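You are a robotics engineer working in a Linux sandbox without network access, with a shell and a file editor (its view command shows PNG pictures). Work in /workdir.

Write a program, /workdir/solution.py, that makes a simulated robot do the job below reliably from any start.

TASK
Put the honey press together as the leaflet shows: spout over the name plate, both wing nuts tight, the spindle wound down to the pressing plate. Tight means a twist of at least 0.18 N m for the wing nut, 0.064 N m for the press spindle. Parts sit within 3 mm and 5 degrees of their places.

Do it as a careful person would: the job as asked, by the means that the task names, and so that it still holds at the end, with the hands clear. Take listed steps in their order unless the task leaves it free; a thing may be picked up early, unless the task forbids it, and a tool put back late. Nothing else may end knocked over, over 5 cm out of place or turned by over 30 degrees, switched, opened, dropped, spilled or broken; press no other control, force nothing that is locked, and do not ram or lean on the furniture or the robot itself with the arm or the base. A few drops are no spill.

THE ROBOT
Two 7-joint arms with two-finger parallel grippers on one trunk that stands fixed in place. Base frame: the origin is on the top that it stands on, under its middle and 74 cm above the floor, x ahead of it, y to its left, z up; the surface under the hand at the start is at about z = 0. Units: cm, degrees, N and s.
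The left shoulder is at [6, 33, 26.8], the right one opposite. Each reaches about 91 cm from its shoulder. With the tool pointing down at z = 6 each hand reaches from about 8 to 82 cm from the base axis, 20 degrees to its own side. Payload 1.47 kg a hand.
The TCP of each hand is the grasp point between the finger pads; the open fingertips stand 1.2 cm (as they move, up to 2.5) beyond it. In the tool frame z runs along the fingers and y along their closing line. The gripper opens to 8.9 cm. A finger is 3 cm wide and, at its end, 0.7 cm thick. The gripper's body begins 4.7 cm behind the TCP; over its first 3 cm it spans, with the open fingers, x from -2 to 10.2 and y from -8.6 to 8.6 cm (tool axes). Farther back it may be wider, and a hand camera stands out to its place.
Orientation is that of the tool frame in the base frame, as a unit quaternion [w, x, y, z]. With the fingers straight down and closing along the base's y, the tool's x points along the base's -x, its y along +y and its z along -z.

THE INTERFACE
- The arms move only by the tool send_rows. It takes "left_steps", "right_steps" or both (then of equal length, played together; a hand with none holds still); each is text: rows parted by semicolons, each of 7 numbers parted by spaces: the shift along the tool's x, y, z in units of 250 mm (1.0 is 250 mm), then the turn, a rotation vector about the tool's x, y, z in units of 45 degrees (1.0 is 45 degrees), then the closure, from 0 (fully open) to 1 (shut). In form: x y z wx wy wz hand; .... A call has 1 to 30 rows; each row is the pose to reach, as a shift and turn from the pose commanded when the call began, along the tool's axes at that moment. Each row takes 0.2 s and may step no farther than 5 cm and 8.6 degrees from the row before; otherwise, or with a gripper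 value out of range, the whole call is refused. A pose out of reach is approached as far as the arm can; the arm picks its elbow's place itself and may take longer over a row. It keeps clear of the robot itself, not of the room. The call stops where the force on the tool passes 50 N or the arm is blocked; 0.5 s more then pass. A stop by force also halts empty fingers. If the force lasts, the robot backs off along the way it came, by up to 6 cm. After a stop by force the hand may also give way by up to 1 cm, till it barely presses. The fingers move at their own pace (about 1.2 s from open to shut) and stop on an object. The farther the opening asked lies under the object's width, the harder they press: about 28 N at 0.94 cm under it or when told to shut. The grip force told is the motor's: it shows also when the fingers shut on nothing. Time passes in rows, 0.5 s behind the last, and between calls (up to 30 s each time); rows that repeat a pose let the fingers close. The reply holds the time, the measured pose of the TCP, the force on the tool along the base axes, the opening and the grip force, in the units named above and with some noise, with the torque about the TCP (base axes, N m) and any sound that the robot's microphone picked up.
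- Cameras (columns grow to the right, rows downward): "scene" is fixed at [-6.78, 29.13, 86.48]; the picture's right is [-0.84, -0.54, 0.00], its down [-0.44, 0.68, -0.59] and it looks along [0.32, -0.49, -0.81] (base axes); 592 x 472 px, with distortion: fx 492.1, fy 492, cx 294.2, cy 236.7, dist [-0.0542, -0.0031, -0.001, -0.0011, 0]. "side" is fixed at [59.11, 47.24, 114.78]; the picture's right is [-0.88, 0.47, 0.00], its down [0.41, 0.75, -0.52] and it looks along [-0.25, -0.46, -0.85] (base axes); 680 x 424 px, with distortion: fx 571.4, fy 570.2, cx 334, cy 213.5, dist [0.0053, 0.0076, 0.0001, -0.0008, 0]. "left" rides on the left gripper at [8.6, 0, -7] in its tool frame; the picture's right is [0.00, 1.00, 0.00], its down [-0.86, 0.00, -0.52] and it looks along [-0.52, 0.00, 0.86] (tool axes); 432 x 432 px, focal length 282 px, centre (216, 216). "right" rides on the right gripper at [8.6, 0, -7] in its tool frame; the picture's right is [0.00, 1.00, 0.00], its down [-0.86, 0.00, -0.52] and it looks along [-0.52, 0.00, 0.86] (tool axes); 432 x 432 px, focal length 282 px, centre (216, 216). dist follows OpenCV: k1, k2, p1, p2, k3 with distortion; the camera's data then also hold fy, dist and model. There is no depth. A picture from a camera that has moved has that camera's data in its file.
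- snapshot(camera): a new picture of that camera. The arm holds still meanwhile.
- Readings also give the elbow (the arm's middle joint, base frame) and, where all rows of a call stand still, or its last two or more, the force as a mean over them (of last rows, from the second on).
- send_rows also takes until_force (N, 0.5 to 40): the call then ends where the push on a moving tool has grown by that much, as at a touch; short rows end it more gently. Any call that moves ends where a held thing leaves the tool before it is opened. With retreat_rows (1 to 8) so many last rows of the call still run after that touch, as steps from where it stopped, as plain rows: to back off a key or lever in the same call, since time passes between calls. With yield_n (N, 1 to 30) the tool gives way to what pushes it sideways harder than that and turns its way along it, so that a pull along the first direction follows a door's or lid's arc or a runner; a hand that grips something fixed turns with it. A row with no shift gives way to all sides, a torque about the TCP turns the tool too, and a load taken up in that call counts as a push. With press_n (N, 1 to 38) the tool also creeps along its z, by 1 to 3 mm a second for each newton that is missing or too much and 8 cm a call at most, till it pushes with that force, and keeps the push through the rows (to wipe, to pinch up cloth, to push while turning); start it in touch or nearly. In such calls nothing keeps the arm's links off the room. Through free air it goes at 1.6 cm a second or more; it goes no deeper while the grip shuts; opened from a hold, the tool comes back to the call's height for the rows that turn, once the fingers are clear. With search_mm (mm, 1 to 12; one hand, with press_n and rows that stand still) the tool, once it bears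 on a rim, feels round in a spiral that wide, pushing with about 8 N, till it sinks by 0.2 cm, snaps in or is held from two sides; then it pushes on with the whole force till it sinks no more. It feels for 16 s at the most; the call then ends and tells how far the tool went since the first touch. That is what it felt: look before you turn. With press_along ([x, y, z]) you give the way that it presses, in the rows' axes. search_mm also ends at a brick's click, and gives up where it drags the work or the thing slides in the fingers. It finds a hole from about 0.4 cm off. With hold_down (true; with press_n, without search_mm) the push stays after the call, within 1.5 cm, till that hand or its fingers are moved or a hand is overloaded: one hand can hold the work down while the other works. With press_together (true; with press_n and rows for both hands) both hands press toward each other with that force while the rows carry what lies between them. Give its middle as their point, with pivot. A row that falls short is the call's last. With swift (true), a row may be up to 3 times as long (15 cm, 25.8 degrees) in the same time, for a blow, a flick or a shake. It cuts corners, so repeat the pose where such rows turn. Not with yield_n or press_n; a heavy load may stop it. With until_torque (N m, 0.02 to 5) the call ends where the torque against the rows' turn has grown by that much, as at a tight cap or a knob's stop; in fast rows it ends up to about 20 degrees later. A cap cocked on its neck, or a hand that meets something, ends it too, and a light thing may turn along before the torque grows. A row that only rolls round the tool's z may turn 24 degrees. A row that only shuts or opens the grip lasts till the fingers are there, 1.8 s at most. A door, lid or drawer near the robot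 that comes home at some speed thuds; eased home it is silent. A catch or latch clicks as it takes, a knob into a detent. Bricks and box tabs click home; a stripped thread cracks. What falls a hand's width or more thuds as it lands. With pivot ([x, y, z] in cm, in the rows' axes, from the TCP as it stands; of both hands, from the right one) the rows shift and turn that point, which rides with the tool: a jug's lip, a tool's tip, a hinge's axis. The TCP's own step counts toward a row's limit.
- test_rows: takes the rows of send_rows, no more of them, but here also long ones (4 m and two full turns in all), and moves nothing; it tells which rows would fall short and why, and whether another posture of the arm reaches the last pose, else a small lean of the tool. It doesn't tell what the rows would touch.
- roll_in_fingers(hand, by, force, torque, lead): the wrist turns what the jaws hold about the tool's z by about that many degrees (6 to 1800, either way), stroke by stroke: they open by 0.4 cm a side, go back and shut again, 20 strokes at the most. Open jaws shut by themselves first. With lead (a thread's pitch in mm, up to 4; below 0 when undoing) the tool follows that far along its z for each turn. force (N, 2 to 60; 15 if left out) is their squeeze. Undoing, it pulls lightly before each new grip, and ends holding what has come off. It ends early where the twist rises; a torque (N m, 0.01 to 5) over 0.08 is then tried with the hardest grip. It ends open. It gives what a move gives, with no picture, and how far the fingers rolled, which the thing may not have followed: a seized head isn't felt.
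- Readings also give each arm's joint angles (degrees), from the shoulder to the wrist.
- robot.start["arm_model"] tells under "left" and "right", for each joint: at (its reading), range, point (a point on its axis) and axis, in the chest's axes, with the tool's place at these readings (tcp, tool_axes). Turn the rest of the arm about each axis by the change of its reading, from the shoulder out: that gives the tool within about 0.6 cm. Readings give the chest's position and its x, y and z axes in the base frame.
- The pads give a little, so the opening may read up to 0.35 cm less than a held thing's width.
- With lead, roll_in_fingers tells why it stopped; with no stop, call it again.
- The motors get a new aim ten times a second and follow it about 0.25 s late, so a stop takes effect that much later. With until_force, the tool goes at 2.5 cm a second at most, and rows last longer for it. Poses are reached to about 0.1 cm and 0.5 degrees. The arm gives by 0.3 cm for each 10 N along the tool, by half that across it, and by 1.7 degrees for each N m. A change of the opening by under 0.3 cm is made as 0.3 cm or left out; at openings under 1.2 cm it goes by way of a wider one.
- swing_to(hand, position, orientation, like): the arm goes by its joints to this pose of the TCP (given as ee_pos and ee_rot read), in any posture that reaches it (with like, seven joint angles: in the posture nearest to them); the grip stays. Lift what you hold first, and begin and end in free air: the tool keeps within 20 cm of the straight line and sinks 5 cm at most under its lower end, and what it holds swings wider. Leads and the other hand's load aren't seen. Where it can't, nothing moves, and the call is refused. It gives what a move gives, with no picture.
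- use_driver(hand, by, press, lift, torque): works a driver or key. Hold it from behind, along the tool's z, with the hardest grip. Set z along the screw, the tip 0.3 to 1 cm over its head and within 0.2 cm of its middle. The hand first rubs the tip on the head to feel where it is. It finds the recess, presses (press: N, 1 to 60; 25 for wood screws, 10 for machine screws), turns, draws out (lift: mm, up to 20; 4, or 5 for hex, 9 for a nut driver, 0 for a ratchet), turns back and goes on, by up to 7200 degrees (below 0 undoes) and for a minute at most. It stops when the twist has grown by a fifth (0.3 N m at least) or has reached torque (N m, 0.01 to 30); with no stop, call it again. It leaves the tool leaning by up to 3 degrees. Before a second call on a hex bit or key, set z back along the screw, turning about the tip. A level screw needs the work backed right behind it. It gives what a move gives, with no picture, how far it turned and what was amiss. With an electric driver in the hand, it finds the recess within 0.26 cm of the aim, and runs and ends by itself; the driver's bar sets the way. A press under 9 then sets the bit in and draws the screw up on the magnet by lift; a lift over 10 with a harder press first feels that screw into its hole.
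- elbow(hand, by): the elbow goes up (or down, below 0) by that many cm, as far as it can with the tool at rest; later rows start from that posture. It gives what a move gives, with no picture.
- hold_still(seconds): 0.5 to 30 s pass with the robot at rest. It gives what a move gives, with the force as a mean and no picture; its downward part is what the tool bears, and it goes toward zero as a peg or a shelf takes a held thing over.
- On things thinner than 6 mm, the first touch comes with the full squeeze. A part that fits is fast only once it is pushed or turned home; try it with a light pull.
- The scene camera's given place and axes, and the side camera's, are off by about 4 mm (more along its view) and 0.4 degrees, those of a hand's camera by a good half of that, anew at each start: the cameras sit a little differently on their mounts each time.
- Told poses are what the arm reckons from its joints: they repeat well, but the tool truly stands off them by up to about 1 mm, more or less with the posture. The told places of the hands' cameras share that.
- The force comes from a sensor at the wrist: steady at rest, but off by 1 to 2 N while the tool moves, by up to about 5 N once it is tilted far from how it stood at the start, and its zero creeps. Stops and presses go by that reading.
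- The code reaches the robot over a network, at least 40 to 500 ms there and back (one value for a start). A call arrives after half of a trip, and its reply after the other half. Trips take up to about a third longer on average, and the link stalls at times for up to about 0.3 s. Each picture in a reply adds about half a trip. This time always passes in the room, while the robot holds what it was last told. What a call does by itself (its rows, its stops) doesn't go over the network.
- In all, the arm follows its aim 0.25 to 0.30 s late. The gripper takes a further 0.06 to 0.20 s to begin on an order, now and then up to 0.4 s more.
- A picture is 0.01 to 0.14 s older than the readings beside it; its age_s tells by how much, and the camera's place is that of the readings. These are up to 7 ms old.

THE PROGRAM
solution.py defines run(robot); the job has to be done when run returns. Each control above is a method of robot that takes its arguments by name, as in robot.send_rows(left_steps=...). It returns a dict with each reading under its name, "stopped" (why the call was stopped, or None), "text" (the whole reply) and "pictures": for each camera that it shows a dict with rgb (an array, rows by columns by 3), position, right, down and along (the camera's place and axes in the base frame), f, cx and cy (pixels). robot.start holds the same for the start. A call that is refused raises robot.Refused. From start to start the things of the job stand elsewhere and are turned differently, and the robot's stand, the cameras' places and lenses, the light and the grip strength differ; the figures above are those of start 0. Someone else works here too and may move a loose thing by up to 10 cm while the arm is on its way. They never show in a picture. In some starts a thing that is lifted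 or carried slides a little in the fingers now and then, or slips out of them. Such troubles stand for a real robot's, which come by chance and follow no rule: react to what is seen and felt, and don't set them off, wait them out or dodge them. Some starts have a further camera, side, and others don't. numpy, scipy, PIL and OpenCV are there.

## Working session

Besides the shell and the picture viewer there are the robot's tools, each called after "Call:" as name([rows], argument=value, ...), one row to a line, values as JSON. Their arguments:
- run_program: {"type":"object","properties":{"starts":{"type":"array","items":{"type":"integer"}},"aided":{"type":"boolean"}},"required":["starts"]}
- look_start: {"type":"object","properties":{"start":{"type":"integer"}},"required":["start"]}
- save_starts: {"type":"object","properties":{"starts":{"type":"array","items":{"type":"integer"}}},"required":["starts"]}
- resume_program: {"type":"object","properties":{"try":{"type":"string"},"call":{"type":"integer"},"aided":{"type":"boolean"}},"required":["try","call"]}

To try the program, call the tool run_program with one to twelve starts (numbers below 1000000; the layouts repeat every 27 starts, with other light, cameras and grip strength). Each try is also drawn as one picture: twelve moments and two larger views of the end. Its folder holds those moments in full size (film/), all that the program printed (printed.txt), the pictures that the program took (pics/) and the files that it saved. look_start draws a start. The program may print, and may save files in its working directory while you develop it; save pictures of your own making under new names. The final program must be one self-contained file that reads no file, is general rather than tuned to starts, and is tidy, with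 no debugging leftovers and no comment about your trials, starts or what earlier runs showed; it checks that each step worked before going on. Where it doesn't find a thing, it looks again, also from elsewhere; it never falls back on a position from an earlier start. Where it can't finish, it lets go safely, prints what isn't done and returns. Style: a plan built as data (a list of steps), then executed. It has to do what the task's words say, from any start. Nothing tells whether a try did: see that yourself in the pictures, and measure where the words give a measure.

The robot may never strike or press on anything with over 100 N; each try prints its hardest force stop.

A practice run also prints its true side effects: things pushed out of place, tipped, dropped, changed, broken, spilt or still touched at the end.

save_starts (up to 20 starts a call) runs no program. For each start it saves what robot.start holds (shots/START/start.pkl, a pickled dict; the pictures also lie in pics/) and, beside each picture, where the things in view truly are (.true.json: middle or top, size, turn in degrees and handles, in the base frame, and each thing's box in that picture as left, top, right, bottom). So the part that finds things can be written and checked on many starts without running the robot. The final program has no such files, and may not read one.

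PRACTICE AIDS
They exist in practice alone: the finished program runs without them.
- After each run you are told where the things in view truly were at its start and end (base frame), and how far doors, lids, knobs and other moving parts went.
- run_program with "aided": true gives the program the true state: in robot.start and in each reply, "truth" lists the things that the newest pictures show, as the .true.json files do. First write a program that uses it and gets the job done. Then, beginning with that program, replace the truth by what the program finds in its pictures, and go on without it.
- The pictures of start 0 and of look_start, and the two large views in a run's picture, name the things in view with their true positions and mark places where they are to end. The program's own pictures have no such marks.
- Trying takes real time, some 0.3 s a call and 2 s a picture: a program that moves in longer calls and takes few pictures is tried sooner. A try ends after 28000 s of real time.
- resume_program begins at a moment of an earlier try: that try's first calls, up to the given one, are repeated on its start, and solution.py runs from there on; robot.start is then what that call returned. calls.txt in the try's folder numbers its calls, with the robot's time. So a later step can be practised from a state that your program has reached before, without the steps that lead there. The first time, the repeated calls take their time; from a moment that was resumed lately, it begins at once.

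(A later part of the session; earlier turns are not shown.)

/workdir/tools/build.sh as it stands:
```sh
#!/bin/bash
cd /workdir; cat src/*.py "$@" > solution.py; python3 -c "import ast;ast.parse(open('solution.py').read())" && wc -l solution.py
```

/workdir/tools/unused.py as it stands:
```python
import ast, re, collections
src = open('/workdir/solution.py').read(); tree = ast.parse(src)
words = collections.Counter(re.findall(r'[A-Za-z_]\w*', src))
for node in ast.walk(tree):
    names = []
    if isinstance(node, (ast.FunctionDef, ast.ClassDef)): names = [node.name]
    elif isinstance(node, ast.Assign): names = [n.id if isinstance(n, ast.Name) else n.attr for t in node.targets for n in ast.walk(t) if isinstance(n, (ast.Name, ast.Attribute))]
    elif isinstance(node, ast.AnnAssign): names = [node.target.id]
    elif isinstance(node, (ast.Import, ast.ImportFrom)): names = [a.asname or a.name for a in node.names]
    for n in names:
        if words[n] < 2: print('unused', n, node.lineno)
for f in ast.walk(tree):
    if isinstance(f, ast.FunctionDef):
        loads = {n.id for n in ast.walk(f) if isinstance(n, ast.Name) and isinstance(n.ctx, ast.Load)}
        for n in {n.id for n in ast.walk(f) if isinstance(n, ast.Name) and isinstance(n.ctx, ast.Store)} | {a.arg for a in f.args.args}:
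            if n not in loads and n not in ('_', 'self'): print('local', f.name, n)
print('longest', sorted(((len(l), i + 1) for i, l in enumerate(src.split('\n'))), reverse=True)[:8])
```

```bash
cd /workdir && tools/build.sh && python3 tools/unused.py; cp solution.py bak/final2.py; mkdir -p bak/src8 && cp src/*.py bak/src8/; grep -n "open(\|import\|truth\|pickle" solution.py | grep -v "arm.open\|def open"
```

```text
2155 solution.py
local search score
longest [(137, 273), (136, 1739), (136, 1089), (135, 1598), (135, 1492), (133, 1707), (133, 1429), (131, 1809)]
8:import contextlib
9:import copy
10:import itertools
11:import math
12:from dataclasses import dataclass, replace
14:import cv2
15:import numpy as np
16:from scipy import ndimage
17:from scipy.sparse.csgraph import dijkstra
18:from scipy.spatial.transform import Rotation
```

Call:
run_program(starts=[273,274,275,276,277,279,280,282,283,284,291,270])

```text
start 273: the program ran to its end; ended at 170 s after 95 calls; force stops 0; side effects: pressed on wallx- with the arm or base; picture: runs/034_start273/film.png
truly, at the start (base frame, cm): drip pan middle [15.7, 8.6, 1.5], turned 112.0 degrees; comb basket middle [15.4, -20.8, 4.0], turned -151.0 degrees; pressing plate middle [46.6, -38.2, 2.4], turned 160.0 degrees; cross bar middle [46.0, 7.2, 1.2], turned -82.0 degrees; wing nut middle [37.9, -28.9, 0.9], turned 147.0 degrees; wing nut middle [35.1, -40.8, 0.9], turned 107.0 degrees; press spindle middle [44.8, -12.8, 5.4], turned 89.0 degrees; honey press leaflet middle [61.9, -10.5, 13.3], turned -90.0 degrees; spindle rest middle [44.8, -12.8, 2.0], turned -91.0 degrees; honey press frame middle [33.0, -10.5, 8.0], turned -90.0 degrees
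truly, at the end (base frame, cm): drip pan middle [15.7, 8.6, 1.5], turned 112.0 degrees; comb basket middle [15.4, -20.8, 4.0], turned -151.0 degrees; pressing plate middle [46.6, -38.2, 2.4], turned 160.0 degrees; cross bar middle [46.0, 7.2, 1.2], turned -82.0 degrees; wing nut middle [37.9, -28.9, 0.9], turned 147.0 degrees; wing nut middle [35.1, -40.8, 0.9], turned 107.0 degrees; press spindle middle [44.8, -12.8, 5.4], turned 89.0 degrees; honey press frame middle [33.0, -10.5, 8.0], turned -90.0 degrees; spindle rest middle [44.8, -12.8, 2.0], turned -91.0 degrees; feed lid middle [41.5, 39.0, 5.0], turned 90.0 degrees
find the press and its parts: the right arm was stopped in row 3 (right hand): the arm was blocked (forearm on something outside)
find the press and its parts: the right arm was stopped (right hand): the arm was blocked (forearm on something outside)
find the press and its parts: the right arm was stopped (right hand): the arm was blocked (forearm on something outside)
find the press and its parts: the right arm was stopped (right hand): the arm was blocked (forearm on something outside)
find the press and its parts: the right arm was stopped (right hand): the arm was blocked (forearm on something outside)
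find the press and its parts: the right arm was stopped (right hand): the arm was blocked (forearm on something outside)
find the press and its parts: the right arm was stopped (right hand): the arm was blocked (forearm on something outside)
find the press and its parts: the right arm was stopped (right hand): the arm was blocked (forearm on something outside)
find the press and its parts: the right arm was stopped (right hand): the arm was blocked (forearm on something outside)
find the press and its parts: the right arm was stopped (right hand): the arm was blocked (forearm on something outside)
Not done: find the press and its parts; see that the first wing nut stays within reach; see that the second wing nut stays within reach; see that the spindle stays within reach; set the drip pan in the frame, spout over the name plate; stand the basket in the pan; lay the pressing plate in the basket; put the cross bar on the posts; start the first wing nut; tighten the first wing nut; start the second wing nut; tighten the second wing nut; start the spindle in the bar; wind the spindle down to the plate; look the press over

start 274: the program ran to its end; ended at 2110 s after 1089 calls; force stops 0; side effects: none; picture: runs/034_start274/film.png
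truly, at the start (base frame, cm): drip pan middle [24.6, 16.5, 1.5], turned -138.0 degrees; comb basket middle [28.7, -29.9, 4.0], turned -37.0 degrees; pressing plate middle [41.3, -36.4, 2.4], turned 161.0 degrees; cross bar middle [45.3, 11.9, 1.2], turned 80.0 degrees; wing nut middle [19.2, -11.2, 0.9], turned 67.0 degrees; wing nut middle [44.9, -27.6, 0.9], turned -41.0 degrees; press spindle middle [49.9, -9.7, 1.6], turned 4.0 degrees; honey press frame middle [33.0, -10.5, 8.0], turned -90.0 degrees; honey press leaflet middle [61.9, -10.5, 13.3], turned -90.0 degrees; spindle rest middle [44.8, -14.6, 2.0], turned -89.0 degrees
truly, at the end (base frame, cm): drip pan middle [31.5, -10.6, 3.3], turned -89.0 degrees; comb basket middle [33.1, -10.6, 6.2], turned -93.0 degrees; pressing plate middle [33.0, -10.5, 9.8], turned 131.0 degrees; cross bar middle [33.1, -10.5, 14.7], turned 90.0 degrees; wing nut middle [33.0, -2.7, 16.1], turned -56.0 degrees; wing nut middle [33.0, -18.3, 16.1], turned 63.0 degrees; press spindle middle [33.1, -10.5, 16.9], turned 125.0 degrees; honey press frame middle [33.0, -10.5, 8.0], turned -90.0 degrees; spindle rest middle [44.8, -14.6, 2.0], turned -89.0 degrees; honey press leaflet middle [61.9, -10.5, 13.3], turned -90.0 degrees; feed lid middle [41.5, 39.0, 5.0], turned 90.0 degrees
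stand the basket in the pan: the basket is no longer where it was
The honey press is assembled.

start 275: the program ran to its end; ended at 2217 s after 1259 calls; force stops 0; side effects: none; picture: runs/034_start275/film.png
truly, at the start (base frame, cm): drip pan middle [31.6, 18.0, 1.5], turned -89.0 degrees; comb basket middle [26.6, -29.6, 4.0], turned -146.0 degrees; pressing plate middle [42.5, -31.1, 2.4], turned 71.0 degrees; cross bar middle [47.5, 11.6, 1.2], turned -86.0 degrees; wing nut middle [45.8, -4.3, 1.9], turned -167.0 degrees; wing nut middle [45.9, -12.4, 1.7], turned -17.0 degrees; press spindle middle [24.4, 2.9, 1.7], turned -102.0 degrees; honey press leaflet middle [61.9, -10.5, 13.3], turned -90.0 degrees; honey press frame middle [33.0, -10.5, 8.0], turned -90.0 degrees; spindle rest middle [46.9, -9.1, 2.0], turned -77.0 degrees; feed lid middle [41.5, 39.0, 5.0], turned 90.0 degrees; cone strainer middle [27.0, 39.5, 4.0], turned -90.0 degrees
truly, at the end (base frame, cm): drip pan middle [31.6, -10.5, 3.3], turned -91.0 degrees; comb basket middle [33.0, -10.6, 6.2], turned -55.0 degrees; pressing plate middle [33.1, -10.5, 9.8], turned 161.0 degrees; cross bar middle [33.0, -10.5, 14.7], turned -90.0 degrees; wing nut middle [33.0, -18.3, 16.1], turned 92.0 degrees; wing nut middle [33.0, -2.7, 16.1], turned -13.0 degrees; press spindle middle [33.0, -10.5, 16.9], turned 156.0 degrees; honey press frame middle [33.0, -10.5, 8.0], turned -90.0 degrees; spindle rest middle [46.9, -9.1, 2.0], turned -77.0 degrees; honey press leaflet middle [61.9, -10.5, 13.3], turned -90.0 degrees; feed lid middle [41.5, 39.0, 5.0], turned 90.0 degrees
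stand the basket in the pan: the right arm was stopped in row 6 (right hand): the held thing left the tool
put the cross bar on the posts: the right arm was stopped in row 7 (right hand): the held thing left the tool
start the second wing nut: the right arm was stopped in row 7 (right hand): the held thing left the tool
The honey press is assembled.

start 276: the program ran to its end; ended at 1515 s after 979 calls; force stops 0; side effects: none; picture: runs/034_start276/film.png
truly, at the start (base frame, cm): drip pan middle [18.6, 15.1, 1.5], turned -142.0 degrees; comb basket middle [26.8, -39.9, 4.0], turned 32.0 degrees; pressing plate middle [44.8, -27.1, 2.4], turned -78.0 degrees; cross bar middle [46.2, 12.5, 1.2], turned 94.0 degrees; wing nut middle [23.1, -9.9, 0.9], turned 87.0 degrees; wing nut middle [57.7, -35.9, 0.9], turned 125.0 degrees; press spindle middle [33.0, -28.2, 1.7], turned -47.0 degrees; honey press leaflet middle [61.1, -2.9, 13.3], turned -89.0 degrees; spindle rest middle [46.2, -13.5, 2.0], turned -90.0 degrees; honey press frame middle [33.0, -10.5, 8.0], turned -90.0 degrees
truly, at the end (base frame, cm): drip pan middle [31.4, -10.4, 3.3], turned -90.0 degrees; comb basket middle [32.9, -10.4, 6.2], turned 62.0 degrees; pressing plate middle [33.0, -10.5, 9.8], turned -48.0 degrees; cross bar middle [33.0, -10.5, 14.7], turned 90.0 degrees; wing nut middle [33.0, -2.7, 16.1], turned -57.0 degrees; wing nut middle [33.0, -18.3, 16.1], turned 30.0 degrees; press spindle middle [33.0, -10.5, 16.9], turned -32.0 degrees; honey press frame middle [33.0, -10.5, 8.0], turned -90.0 degrees; spindle rest middle [46.2, -13.5, 2.0], turned -90.0 degrees; honey press leaflet middle [61.1, -2.9, 13.3], turned -89.0 degrees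; feed lid middle [41.5, 39.0, 5.0], turned 90.0 degrees
The honey press is assembled.

start 277: the program ran to its end; ended at 1971 s after 1137 calls; force stops 0; side effects: none; picture: runs/034_start277/film.png
truly, at the start (base frame, cm): drip pan middle [15.4, 2.8, 1.5], turned 68.0 degrees; comb basket middle [16.7, -22.8, 4.0], turned -115.0 degrees; pressing plate middle [37.3, -41.3, 2.4], turned 35.0 degrees; cross bar middle [35.9, 11.4, 1.2], turned -80.0 degrees; wing nut middle [33.8, -31.1, 0.9], turned 3.0 degrees; wing nut middle [47.3, -19.2, 1.9], turned 178.0 degrees; press spindle middle [44.7, -9.8, 2.0], turned 147.0 degrees; honey press leaflet middle [61.5, -17.2, 13.3], turned -90.0 degrees; spindle rest middle [47.4, -14.2, 2.0], turned -92.0 degrees; honey press frame middle [33.0, -15.5, 8.0], turned -90.0 degrees; feed lid middle [41.5, 34.0, 5.0], turned 90.0 degrees
truly, at the end (base frame, cm): drip pan middle [31.6, -15.6, 3.3], turned -89.0 degrees; comb basket middle [33.0, -15.6, 6.2], turned -58.0 degrees; pressing plate middle [33.1, -15.5, 9.8], turned 142.0 degrees; cross bar middle [33.0, -15.5, 14.7], turned -91.0 degrees; wing nut middle [33.0, -7.7, 16.1], turned 6.0 degrees; wing nut middle [33.0, -23.3, 16.1], turned 123.0 degrees; press spindle middle [33.0, -15.5, 16.9], turned -46.0 degrees; honey press frame middle [33.0, -15.5, 8.0], turned -90.0 degrees; spindle rest middle [47.4, -14.2, 2.0], turned -92.0 degrees; honey press leaflet middle [61.5, -17.2, 13.3], turned -90.0 degrees; feed lid middle [41.5, 34.0, 5.0], turned 90.0 degrees
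lay the pressing plate in the basket: the right arm was stopped in row 11 (right hand): the held thing left the tool
start the first wing nut: the right arm was stopped in row 1 (right hand): the held thing left the tool
The honey press is assembled.

start 279: the program ran to its end; ended at 1681 s after 1011 calls; force stops 0; side effects: none; picture: runs/034_start279/film.png
truly, at the start (base frame, cm): drip pan middle [18.7, 5.2, 1.5], turned -112.0 degrees; comb basket middle [24.6, -34.5, 4.0], turned 127.0 degrees; pressing plate middle [42.9, -41.2, 2.4], turned -128.0 degrees; cross bar middle [44.4, 11.3, 1.2], turned -98.0 degrees; wing nut middle [46.0, -32.2, 0.9], turned 157.0 degrees; wing nut middle [21.7, -17.3, 0.9], turned 116.0 degrees; press spindle middle [48.0, -15.8, 2.0], turned 13.0 degrees; honey press frame middle [33.0, -15.5, 8.0], turned -90.0 degrees; honey press leaflet middle [61.9, -15.5, 13.3], turned -90.0 degrees; spindle rest middle [46.2, -18.5, 2.0], turned -90.0 degrees
truly, at the end (base frame, cm): drip pan middle [31.5, -15.5, 3.3], turned -89.0 degrees; comb basket middle [33.1, -15.5, 6.2], turned 157.0 degrees; pressing plate middle [33.0, -15.5, 9.8], turned -39.0 degrees; cross bar middle [33.0, -15.4, 14.7], turned -90.0 degrees; wing nut middle [33.0, -23.3, 16.1], turned 153.0 degrees; wing nut middle [33.0, -7.7, 16.1], turned -54.0 degrees; press spindle middle [33.0, -15.4, 16.9], turned 141.0 degrees; honey press frame middle [33.0, -15.5, 8.0], turned -90.0 degrees; spindle rest middle [46.2, -18.5, 2.0], turned -90.0 degrees; honey press leaflet middle [61.9, -15.5, 13.3], turned -90.0 degrees; feed lid middle [41.5, 34.0, 5.0], turned 90.0 degrees
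The honey press is assembled.

start 280: the program ran to its end; ended at 2026 s after 1232 calls; force stops 0; side effects: none; picture: runs/034_start280/film.png
truly, at the start (base frame, cm): drip pan middle [17.6, -0.5, 1.5], turned 165.0 degrees; comb basket middle [20.1, -47.6, 4.0], turned -6.0 degrees; pressing plate middle [36.5, -42.9, 2.4], turned -27.0 degrees; cross bar middle [35.8, -3.6, 1.2], turned -100.0 degrees; wing nut middle [43.0, -9.3, 0.9], turned -78.0 degrees; wing nut middle [15.9, -27.8, 0.9], turned -92.0 degrees; press spindle middle [41.1, -23.1, 5.4], turned 86.0 degrees; honey press leaflet middle [55.9, -29.2, 13.3], turned -90.0 degrees; spindle rest middle [41.1, -23.1, 2.0], turned -94.0 degrees; honey press frame middle [28.0, -25.5, 8.0], turned -90.0 degrees; feed lid middle [36.5, 24.0, 5.0], turned 90.0 degrees; cone strainer middle [22.0, 24.5, 4.0], turned -90.0 degrees
truly, at the end (base frame, cm): drip pan middle [26.6, -25.5, 3.3], turned -89.0 degrees; comb basket middle [28.2, -25.5, 6.2], turned 83.0 degrees; pressing plate middle [28.2, -25.4, 9.8], turned 3.0 degrees; cross bar middle [28.1, -25.4, 14.7], turned -90.0 degrees; wing nut middle [28.0, -33.3, 16.1], turned -146.0 degrees; wing nut middle [18.4, -32.1, 0.9], turned -77.0 degrees; press spindle middle [41.1, -23.1, 5.4], turned 86.0 degrees; honey press frame middle [28.0, -25.5, 8.0], turned -90.0 degrees; spindle rest middle [41.1, -23.1, 2.0], turned -94.0 degrees; honey press leaflet middle [55.9, -29.2, 13.3], turned -90.0 degrees; juicer auger middle [40.5, 37.0, 4.1], turned -90.0 degrees; juicer leaflet middle [56.9, 49.5, 13.3], turned -90.0 degrees
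see that the second wing nut stays within reach: the nut is no longer where it was
see that the second wing nut stays within reach: the nut is no longer where it was
see that the second wing nut stays within reach: the nut is no longer where it was
see that the second wing nut stays within reach: the nut is no longer where it was
start the second wing nut: something is in the way of the right hand
start the second wing nut: something is in the way of the right hand
start the second wing nut: the right arm has no room
start the second wing nut: there is no way to get the nut to its place
start the second wing nut: the right arm has no room
start the second wing nut: there is no way to get the nut to its place
start the second wing nut: there is no way to get the nut to its place
start the second wing nut: there is no way to get the nut to its place
start the second wing nut: there is no way to get the nut to its place
start the second wing nut: there is no way to get the nut to its place
Not done: start the second wing nut; tighten the second wing nut; start the spindle in the bar; wind the spindle down to the plate; look the press over

start 282: the program ran to its end; ended at 2274 s after 1252 calls; force stops 0; side effects: none; picture: runs/034_start282/film.png
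truly, at the start (base frame, cm): drip pan middle [15.0, 18.3, 1.5], turned -110.0 degrees; comb basket middle [23.6, -40.9, 4.0], turned -68.0 degrees; pressing plate middle [38.0, -34.9, 2.4], turned -99.0 degrees; cross bar middle [14.3, -8.6, 1.2], turned -85.0 degrees; wing nut middle [47.1, -43.1, 0.9], turned -17.0 degrees; wing nut middle [11.3, -23.4, 0.9], turned 24.0 degrees; press spindle middle [37.7, 3.1, 1.7], turned 117.0 degrees; honey press leaflet middle [56.0, -16.9, 13.3], turned -90.0 degrees; honey press frame middle [28.0, -15.5, 8.0], turned -90.0 degrees; spindle rest middle [41.2, -18.5, 2.0], turned -90.0 degrees
truly, at the end (base frame, cm): drip pan middle [26.6, -15.4, 3.3], turned -91.0 degrees; comb basket middle [28.0, -15.5, 6.2], turned -12.0 degrees; pressing plate middle [28.0, -15.5, 9.8], turned -69.0 degrees; cross bar middle [28.0, -15.4, 14.7], turned -90.0 degrees; wing nut middle [28.0, -23.3, 16.1], turned 0.0 degrees; wing nut middle [28.0, -7.7, 16.1], turned -55.0 degrees; press spindle middle [28.0, -15.4, 16.9], turned 10.0 degrees; honey press frame middle [28.0, -15.5, 8.0], turned -90.0 degrees; spindle rest middle [41.2, -18.5, 2.0], turned -90.0 degrees; honey press leaflet middle [56.0, -16.9, 13.3], turned -90.0 degrees; feed lid middle [36.5, 34.0, 5.0], turned 90.0 degrees
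stand the basket in the pan: the right arm was stopped in row 7 (right hand): the held thing left the tool
tighten the second wing nut: the right arm has no room
The honey press is assembled.

start 283: the program ran to its end; ended at 2124 s after 1114 calls; force stops 0; side effects: none; picture: runs/034_start283/film.png
truly, at the start (base frame, cm): drip pan middle [21.2, 2.2, 1.5], turned -86.0 degrees; comb basket middle [15.9, -50.1, 4.0], turned 59.0 degrees; pressing plate middle [31.6, -48.2, 2.4], turned -119.0 degrees; cross bar middle [42.7, -8.3, 1.2], turned -81.0 degrees; wing nut middle [17.9, -28.1, 0.9], turned -88.0 degrees; wing nut middle [41.5, -39.8, 0.9], turned 167.0 degrees; press spindle middle [42.1, -28.1, 5.4], turned 89.0 degrees; honey press leaflet middle [56.9, -25.5, 13.3], turned -90.0 degrees; spindle rest middle [42.1, -28.1, 2.0], turned -91.0 degrees; honey press frame middle [28.0, -25.5, 8.0], turned -90.0 degrees; feed lid middle [36.5, 24.0, 5.0], turned 90.0 degrees; cone strainer middle [22.0, 24.5, 4.0], turned -90.0 degrees
truly, at the end (base frame, cm): drip pan middle [26.5, -25.5, 3.3], turned -88.0 degrees; comb basket middle [27.9, -25.4, 6.2], turned 148.0 degrees; pressing plate middle [28.0, -25.4, 9.8], turned -90.0 degrees; cross bar middle [28.0, -25.4, 14.7], turned -90.0 degrees; wing nut middle [28.0, -17.7, 16.1], turned 126.0 degrees; wing nut middle [28.0, -33.3, 16.1], turned -25.0 degrees; press spindle middle [28.0, -25.4, 16.9], turned 90.0 degrees; honey press frame middle [28.0, -25.5, 8.0], turned -90.0 degrees; spindle rest middle [42.1, -28.0, 2.0], turned -91.0 degrees; honey press leaflet middle [56.9, -25.5, 13.3], turned -90.0 degrees; juicer auger middle [40.5, 37.0, 4.1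], turned -90.0 degrees; juicer leaflet middle [56.9, 49.5, 13.3], turned -90.0 degrees
see that the second wing nut stays within reach: the nut is no longer where it was
The honey press is assembled.

start 284: the program ran to its end; ended at 1885 s after 1075 calls; force stops 0; side effects: none; picture: runs/034_start284/film.png
truly, at the start (base frame, cm): drip pan middle [22.7, 5.3, 1.5], turned 31.0 degrees; comb basket middle [12.6, -19.2, 4.0], turned -40.0 degrees; pressing plate middle [35.8, -47.9, 2.4], turned 18.0 degrees; cross bar middle [39.8, -2.1, 1.2], turned -97.0 degrees; wing nut middle [41.6, -18.6, 0.9], turned -77.0 degrees; wing nut middle [40.6, -38.2, 0.9], turned -46.0 degrees; press spindle middle [42.3, -26.6, 5.4], turned 93.0 degrees; honey press leaflet middle [56.9, -25.5, 13.3], turned -90.0 degrees; spindle rest middle [42.3, -26.6, 2.0], turned -87.0 degrees; honey press frame middle [28.0, -25.5, 8.0], turned -90.0 degrees; feed lid middle [36.5, 24.0, 5.0], turned 90.0 degrees; cone strainer middle [22.0, 24.5, 4.0], turned -90.0 degrees
truly, at the end (base frame, cm): drip pan middle [26.5, -25.4, 3.3], turned -89.0 degrees; comb basket middle [28.0, -25.5, 6.2], turned -75.0 degrees; pressing plate middle [28.1, -25.5, 9.8], turned 108.0 degrees; cross bar middle [28.1, -25.5, 14.7], turned -90.0 degrees; wing nut middle [28.0, -17.7, 16.1], turned -82.0 degrees; wing nut middle [28.0, -33.3, 16.1], turned 32.0 degrees; press spindle middle [28.1, -25.5, 16.9], turned 90.0 degrees; honey press frame middle [28.0, -25.5, 8.0], turned -90.0 degrees; spindle rest middle [42.3, -26.6, 2.0], turned -87.0 degrees; honey press leaflet middle [56.9, -25.5, 13.3], turned -90.0 degrees; juicer auger middle [40.5, 37.0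, 4.1], turned -90.0 degrees; juicer leaflet middle [56.9, 49.5, 13.3], turned -90.0 degrees
start the first wing nut: the nut is no longer where it was
The honey press is assembled.

start 291: the program ran to its end; ended at 1869 s after 1173 calls; force stops 0; side effects: none; picture: runs/034_start291/film.png
truly, at the start (base frame, cm): drip pan middle [32.7, 18.2, 1.5], turned 15.0 degrees; comb basket middle [14.9, -17.9, 4.0], turned -8.0 degrees; pressing plate middle [40.4, -29.1, 2.4], turned -116.0 degrees; cross bar middle [45.4, 9.6, 1.2], turned -93.0 degrees; wing nut middle [47.3, -3.9, 0.9], turned 77.0 degrees; wing nut middle [31.2, -41.3, 0.9], turned 132.0 degrees; press spindle middle [44.0, -14.6, 5.4], turned 93.0 degrees; spindle rest middle [44.0, -14.6, 2.0], turned -87.0 degrees; honey press frame middle [33.0, -10.5, 8.0], turned -90.0 degrees; honey press leaflet middle [61.8, -8.8, 13.3], turned -90.0 degrees; feed lid middle [41.5, 39.0, 5.0], turned 90.0 degrees; cone strainer middle [27.0, 39.5, 4.0], turned -90.0 degrees
truly, at the end (base frame, cm): drip pan middle [31.5, -10.4, 3.3], turned -90.0 degrees; comb basket middle [32.9, -10.4, 6.2], turned 52.0 degrees; pressing plate middle [33.1, -10.5, 9.8], turned -55.0 degrees; cross bar middle [33.0, -10.5, 14.7], turned -90.0 degrees; wing nut middle [33.0, -18.3, 16.1], turned 90.0 degrees; wing nut middle [33.0, -2.7, 16.1], turned -86.0 degrees; press spindle middle [33.0, -10.5, 16.9], turned 149.0 degrees; honey press frame middle [33.0, -10.5, 8.0], turned -90.0 degrees; spindle rest middle [43.9, -14.6, 2.0], turned -87.0 degrees; honey press leaflet middle [61.8, -8.8, 13.3], turned -90.0 degrees; feed lid middle [41.5, 39.0, 5.0], turned 90.0 degrees
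start the second wing nut: the right arm was stopped in row 6 (right hand): the held thing left the tool
The honey press is assembled.

start 270: the program ran to its end; ended at 2215 s after 1277 calls; force stops 0; side effects: none; picture: runs/034_start270/film.png
truly, at the start (base frame, cm): drip pan middle [20.1, 10.4, 1.5], turned 114.0 degrees; comb basket middle [26.6, -36.8, 4.0], turned 175.0 degrees; pressing plate middle [38.5, -33.1, 2.4], turned -133.0 degrees; cross bar middle [44.2, 7.6, 1.2], turned 81.0 degrees; wing nut middle [36.3, 8.3, 0.9], turned -5.0 degrees; wing nut middle [38.0, -23.3, 0.9], turned -21.0 degrees; press spindle middle [18.7, -15.6, 1.7], turned 1.0 degrees; honey press frame middle [33.0, -10.5, 8.0], turned -90.0 degrees; honey press leaflet middle [61.2, -9.3, 13.3], turned -89.0 degrees; spindle rest middle [46.2, -13.5, 2.0], turned -90.0 degrees; feed lid middle [41.5, 39.0, 5.0], turned 90.0 degrees; cone strainer middle [27.0, 39.5, 4.0], turned -90.0 degrees
truly, at the end (base frame, cm): drip pan middle [31.4, -10.4, 3.3], turned -92.0 degrees; comb basket middle [33.0, -10.4, 6.2], turned -95.0 degrees; pressing plate middle [33.0, -10.3, 9.8], turned -44.0 degrees; cross bar middle [33.0, -10.4, 14.7], turned 90.0 degrees; wing nut middle [33.0, -2.7, 16.1], turned 4.0 degrees; wing nut middle [33.0, -18.3, 16.1], turned -113.0 degrees; press spindle middle [33.0, -10.4, 16.9], turned 60.0 degrees; honey press frame middle [33.0, -10.5, 8.0], turned -90.0 degrees; spindle rest middle [46.2, -13.5, 2.0], turned -90.0 degrees; honey press leaflet middle [61.2, -9.3, 13.3], turned -89.0 degrees; feed lid middle [41.5, 39.0, 5.0], turned 90.0 degrees
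stand the basket in the pan: the right arm was stopped in row 8 (right hand): the held thing left the tool
put the cross bar on the posts: the right arm was stopped in row 6 (right hand): the held thing left the tool
start the first wing nut: the right arm was stopped in row 11 (right hand): the held thing left the tool
The honey press is assembled.
```

```bash
cd /workdir; ls runs/034_start273 runs/034_start273/pics; cut -c1-260 runs/034_start273/calls.txt | head -100
```

```text
runs/034_start273:
calls.txt
film
film.png
pics
printed.txt
solution.py

runs/034_start273/pics:
000_left.json
000_left.png
000_right.json
000_right.png
000_scene.json
000_scene.png
000_side.json
000_side.png
010_right.json
010_right.png
018_right.json
018_right.png
024_right.json
024_right.png
032_right.json
032_right.png
038_right.json
038_right.png
044_right.json
044_right.png
050_right.json
050_right.png
056_right.json
056_right.png
062_right.json
062_right.png
068_right.json
068_right.png
1 1.5 s send_rows
2 3.5 s send_rows
3 4.5 s send_rows
4 8.3 s swing_to
5 9.5 s send_rows
6 10.5 s send_rows
7 11.5 s send_rows
8 12.8 s hold_still
9 13.1 s snapshot
10 17.1 s swing_to
11 20.6 s swing_to
12 21.7 s send_rows
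13 22.7 s send_rows
14 24.0 s hold_still
15 24.3 s snapshot
16 27.7 s send_rows
17 28.8 s send_rows
18 29.8 s send_rows
19 31.1 s hold_still
20 31.3 s snapshot
21 33.4 s swing_to
22 35.1 s swing_to
23 36.1 s send_rows
24 37.1 s send_rows
25 38.4 s hold_still
26 38.7 s snapshot
27 41.7 s send_rows
28 42.8 s send_rows
29 43.8 s send_rows
30 45.1 s hold_still
31 45.4 s snapshot
32 47.2 s send_rows
33 48.2 s send_rows
34 49.3 s send_rows
35 50.5 s hold_still
36 50.8 s snapshot
37 54.3 s send_rows
38 55.3 s send_rows
39 56.3 s send_rows
40 57.6 s hold_still
41 57.9 s snapshot
42 61.3 s send_rows
43 62.4 s send_rows
44 63.4 s send_rows
45 64.7 s hold_still
46 64.9 s snapshot
47 68.4 s send_rows
48 69.4 s send_rows
49 70.4 s send_rows
50 71.7 s hold_still
51 72.0 s snapshot
52 75.4 s send_rows
53 76.4 s send_rows
54 77.5 s send_rows
55 78.7 s hold_still
56 79.0 s snapshot
57 92.8 s send_rows
58 95.1 s hold_still
59 97.4 s hold_still
60 98.4 s send_rows
61 100.7 s swing_to
62 103.0 s hold_still
63 105.3 s hold_still
64 106.3 s send_rows
65 108.5 s swing_to
66 110.8 s hold_still
67 113.1 s hold_still
68 114.1 s send_rows
69 116.3 s swing_to
70 118.6 s hold_still
71 120.9 s hold_still
72 121.9 s send_rows
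73 124.2 s swing_to
74 126.4 s hold_still
75 128.7 s hold_still
76 129.8 s send_rows
77 132.9 s swing_to
78 135.2 s hold_still
79 137.5 s hold_still
80 138.5 s send_rows
81 140.8 s swing_to
82 143.0 s hold_still
83 145.3 s hold_still
84 146.3 s send_rows
85 148.9 s swing_to
86 151.2 s hold_still
87 153.5 s hold_still
88 154.6 s send_rows
89 156.8 s swing_to
90 159.1 s hold_still
91 161.3 s hold_still
92 162.4 s send_rows
93 165.0 s swing_to
94 167.3 s hold_still
95 169.5 s hold_still
```

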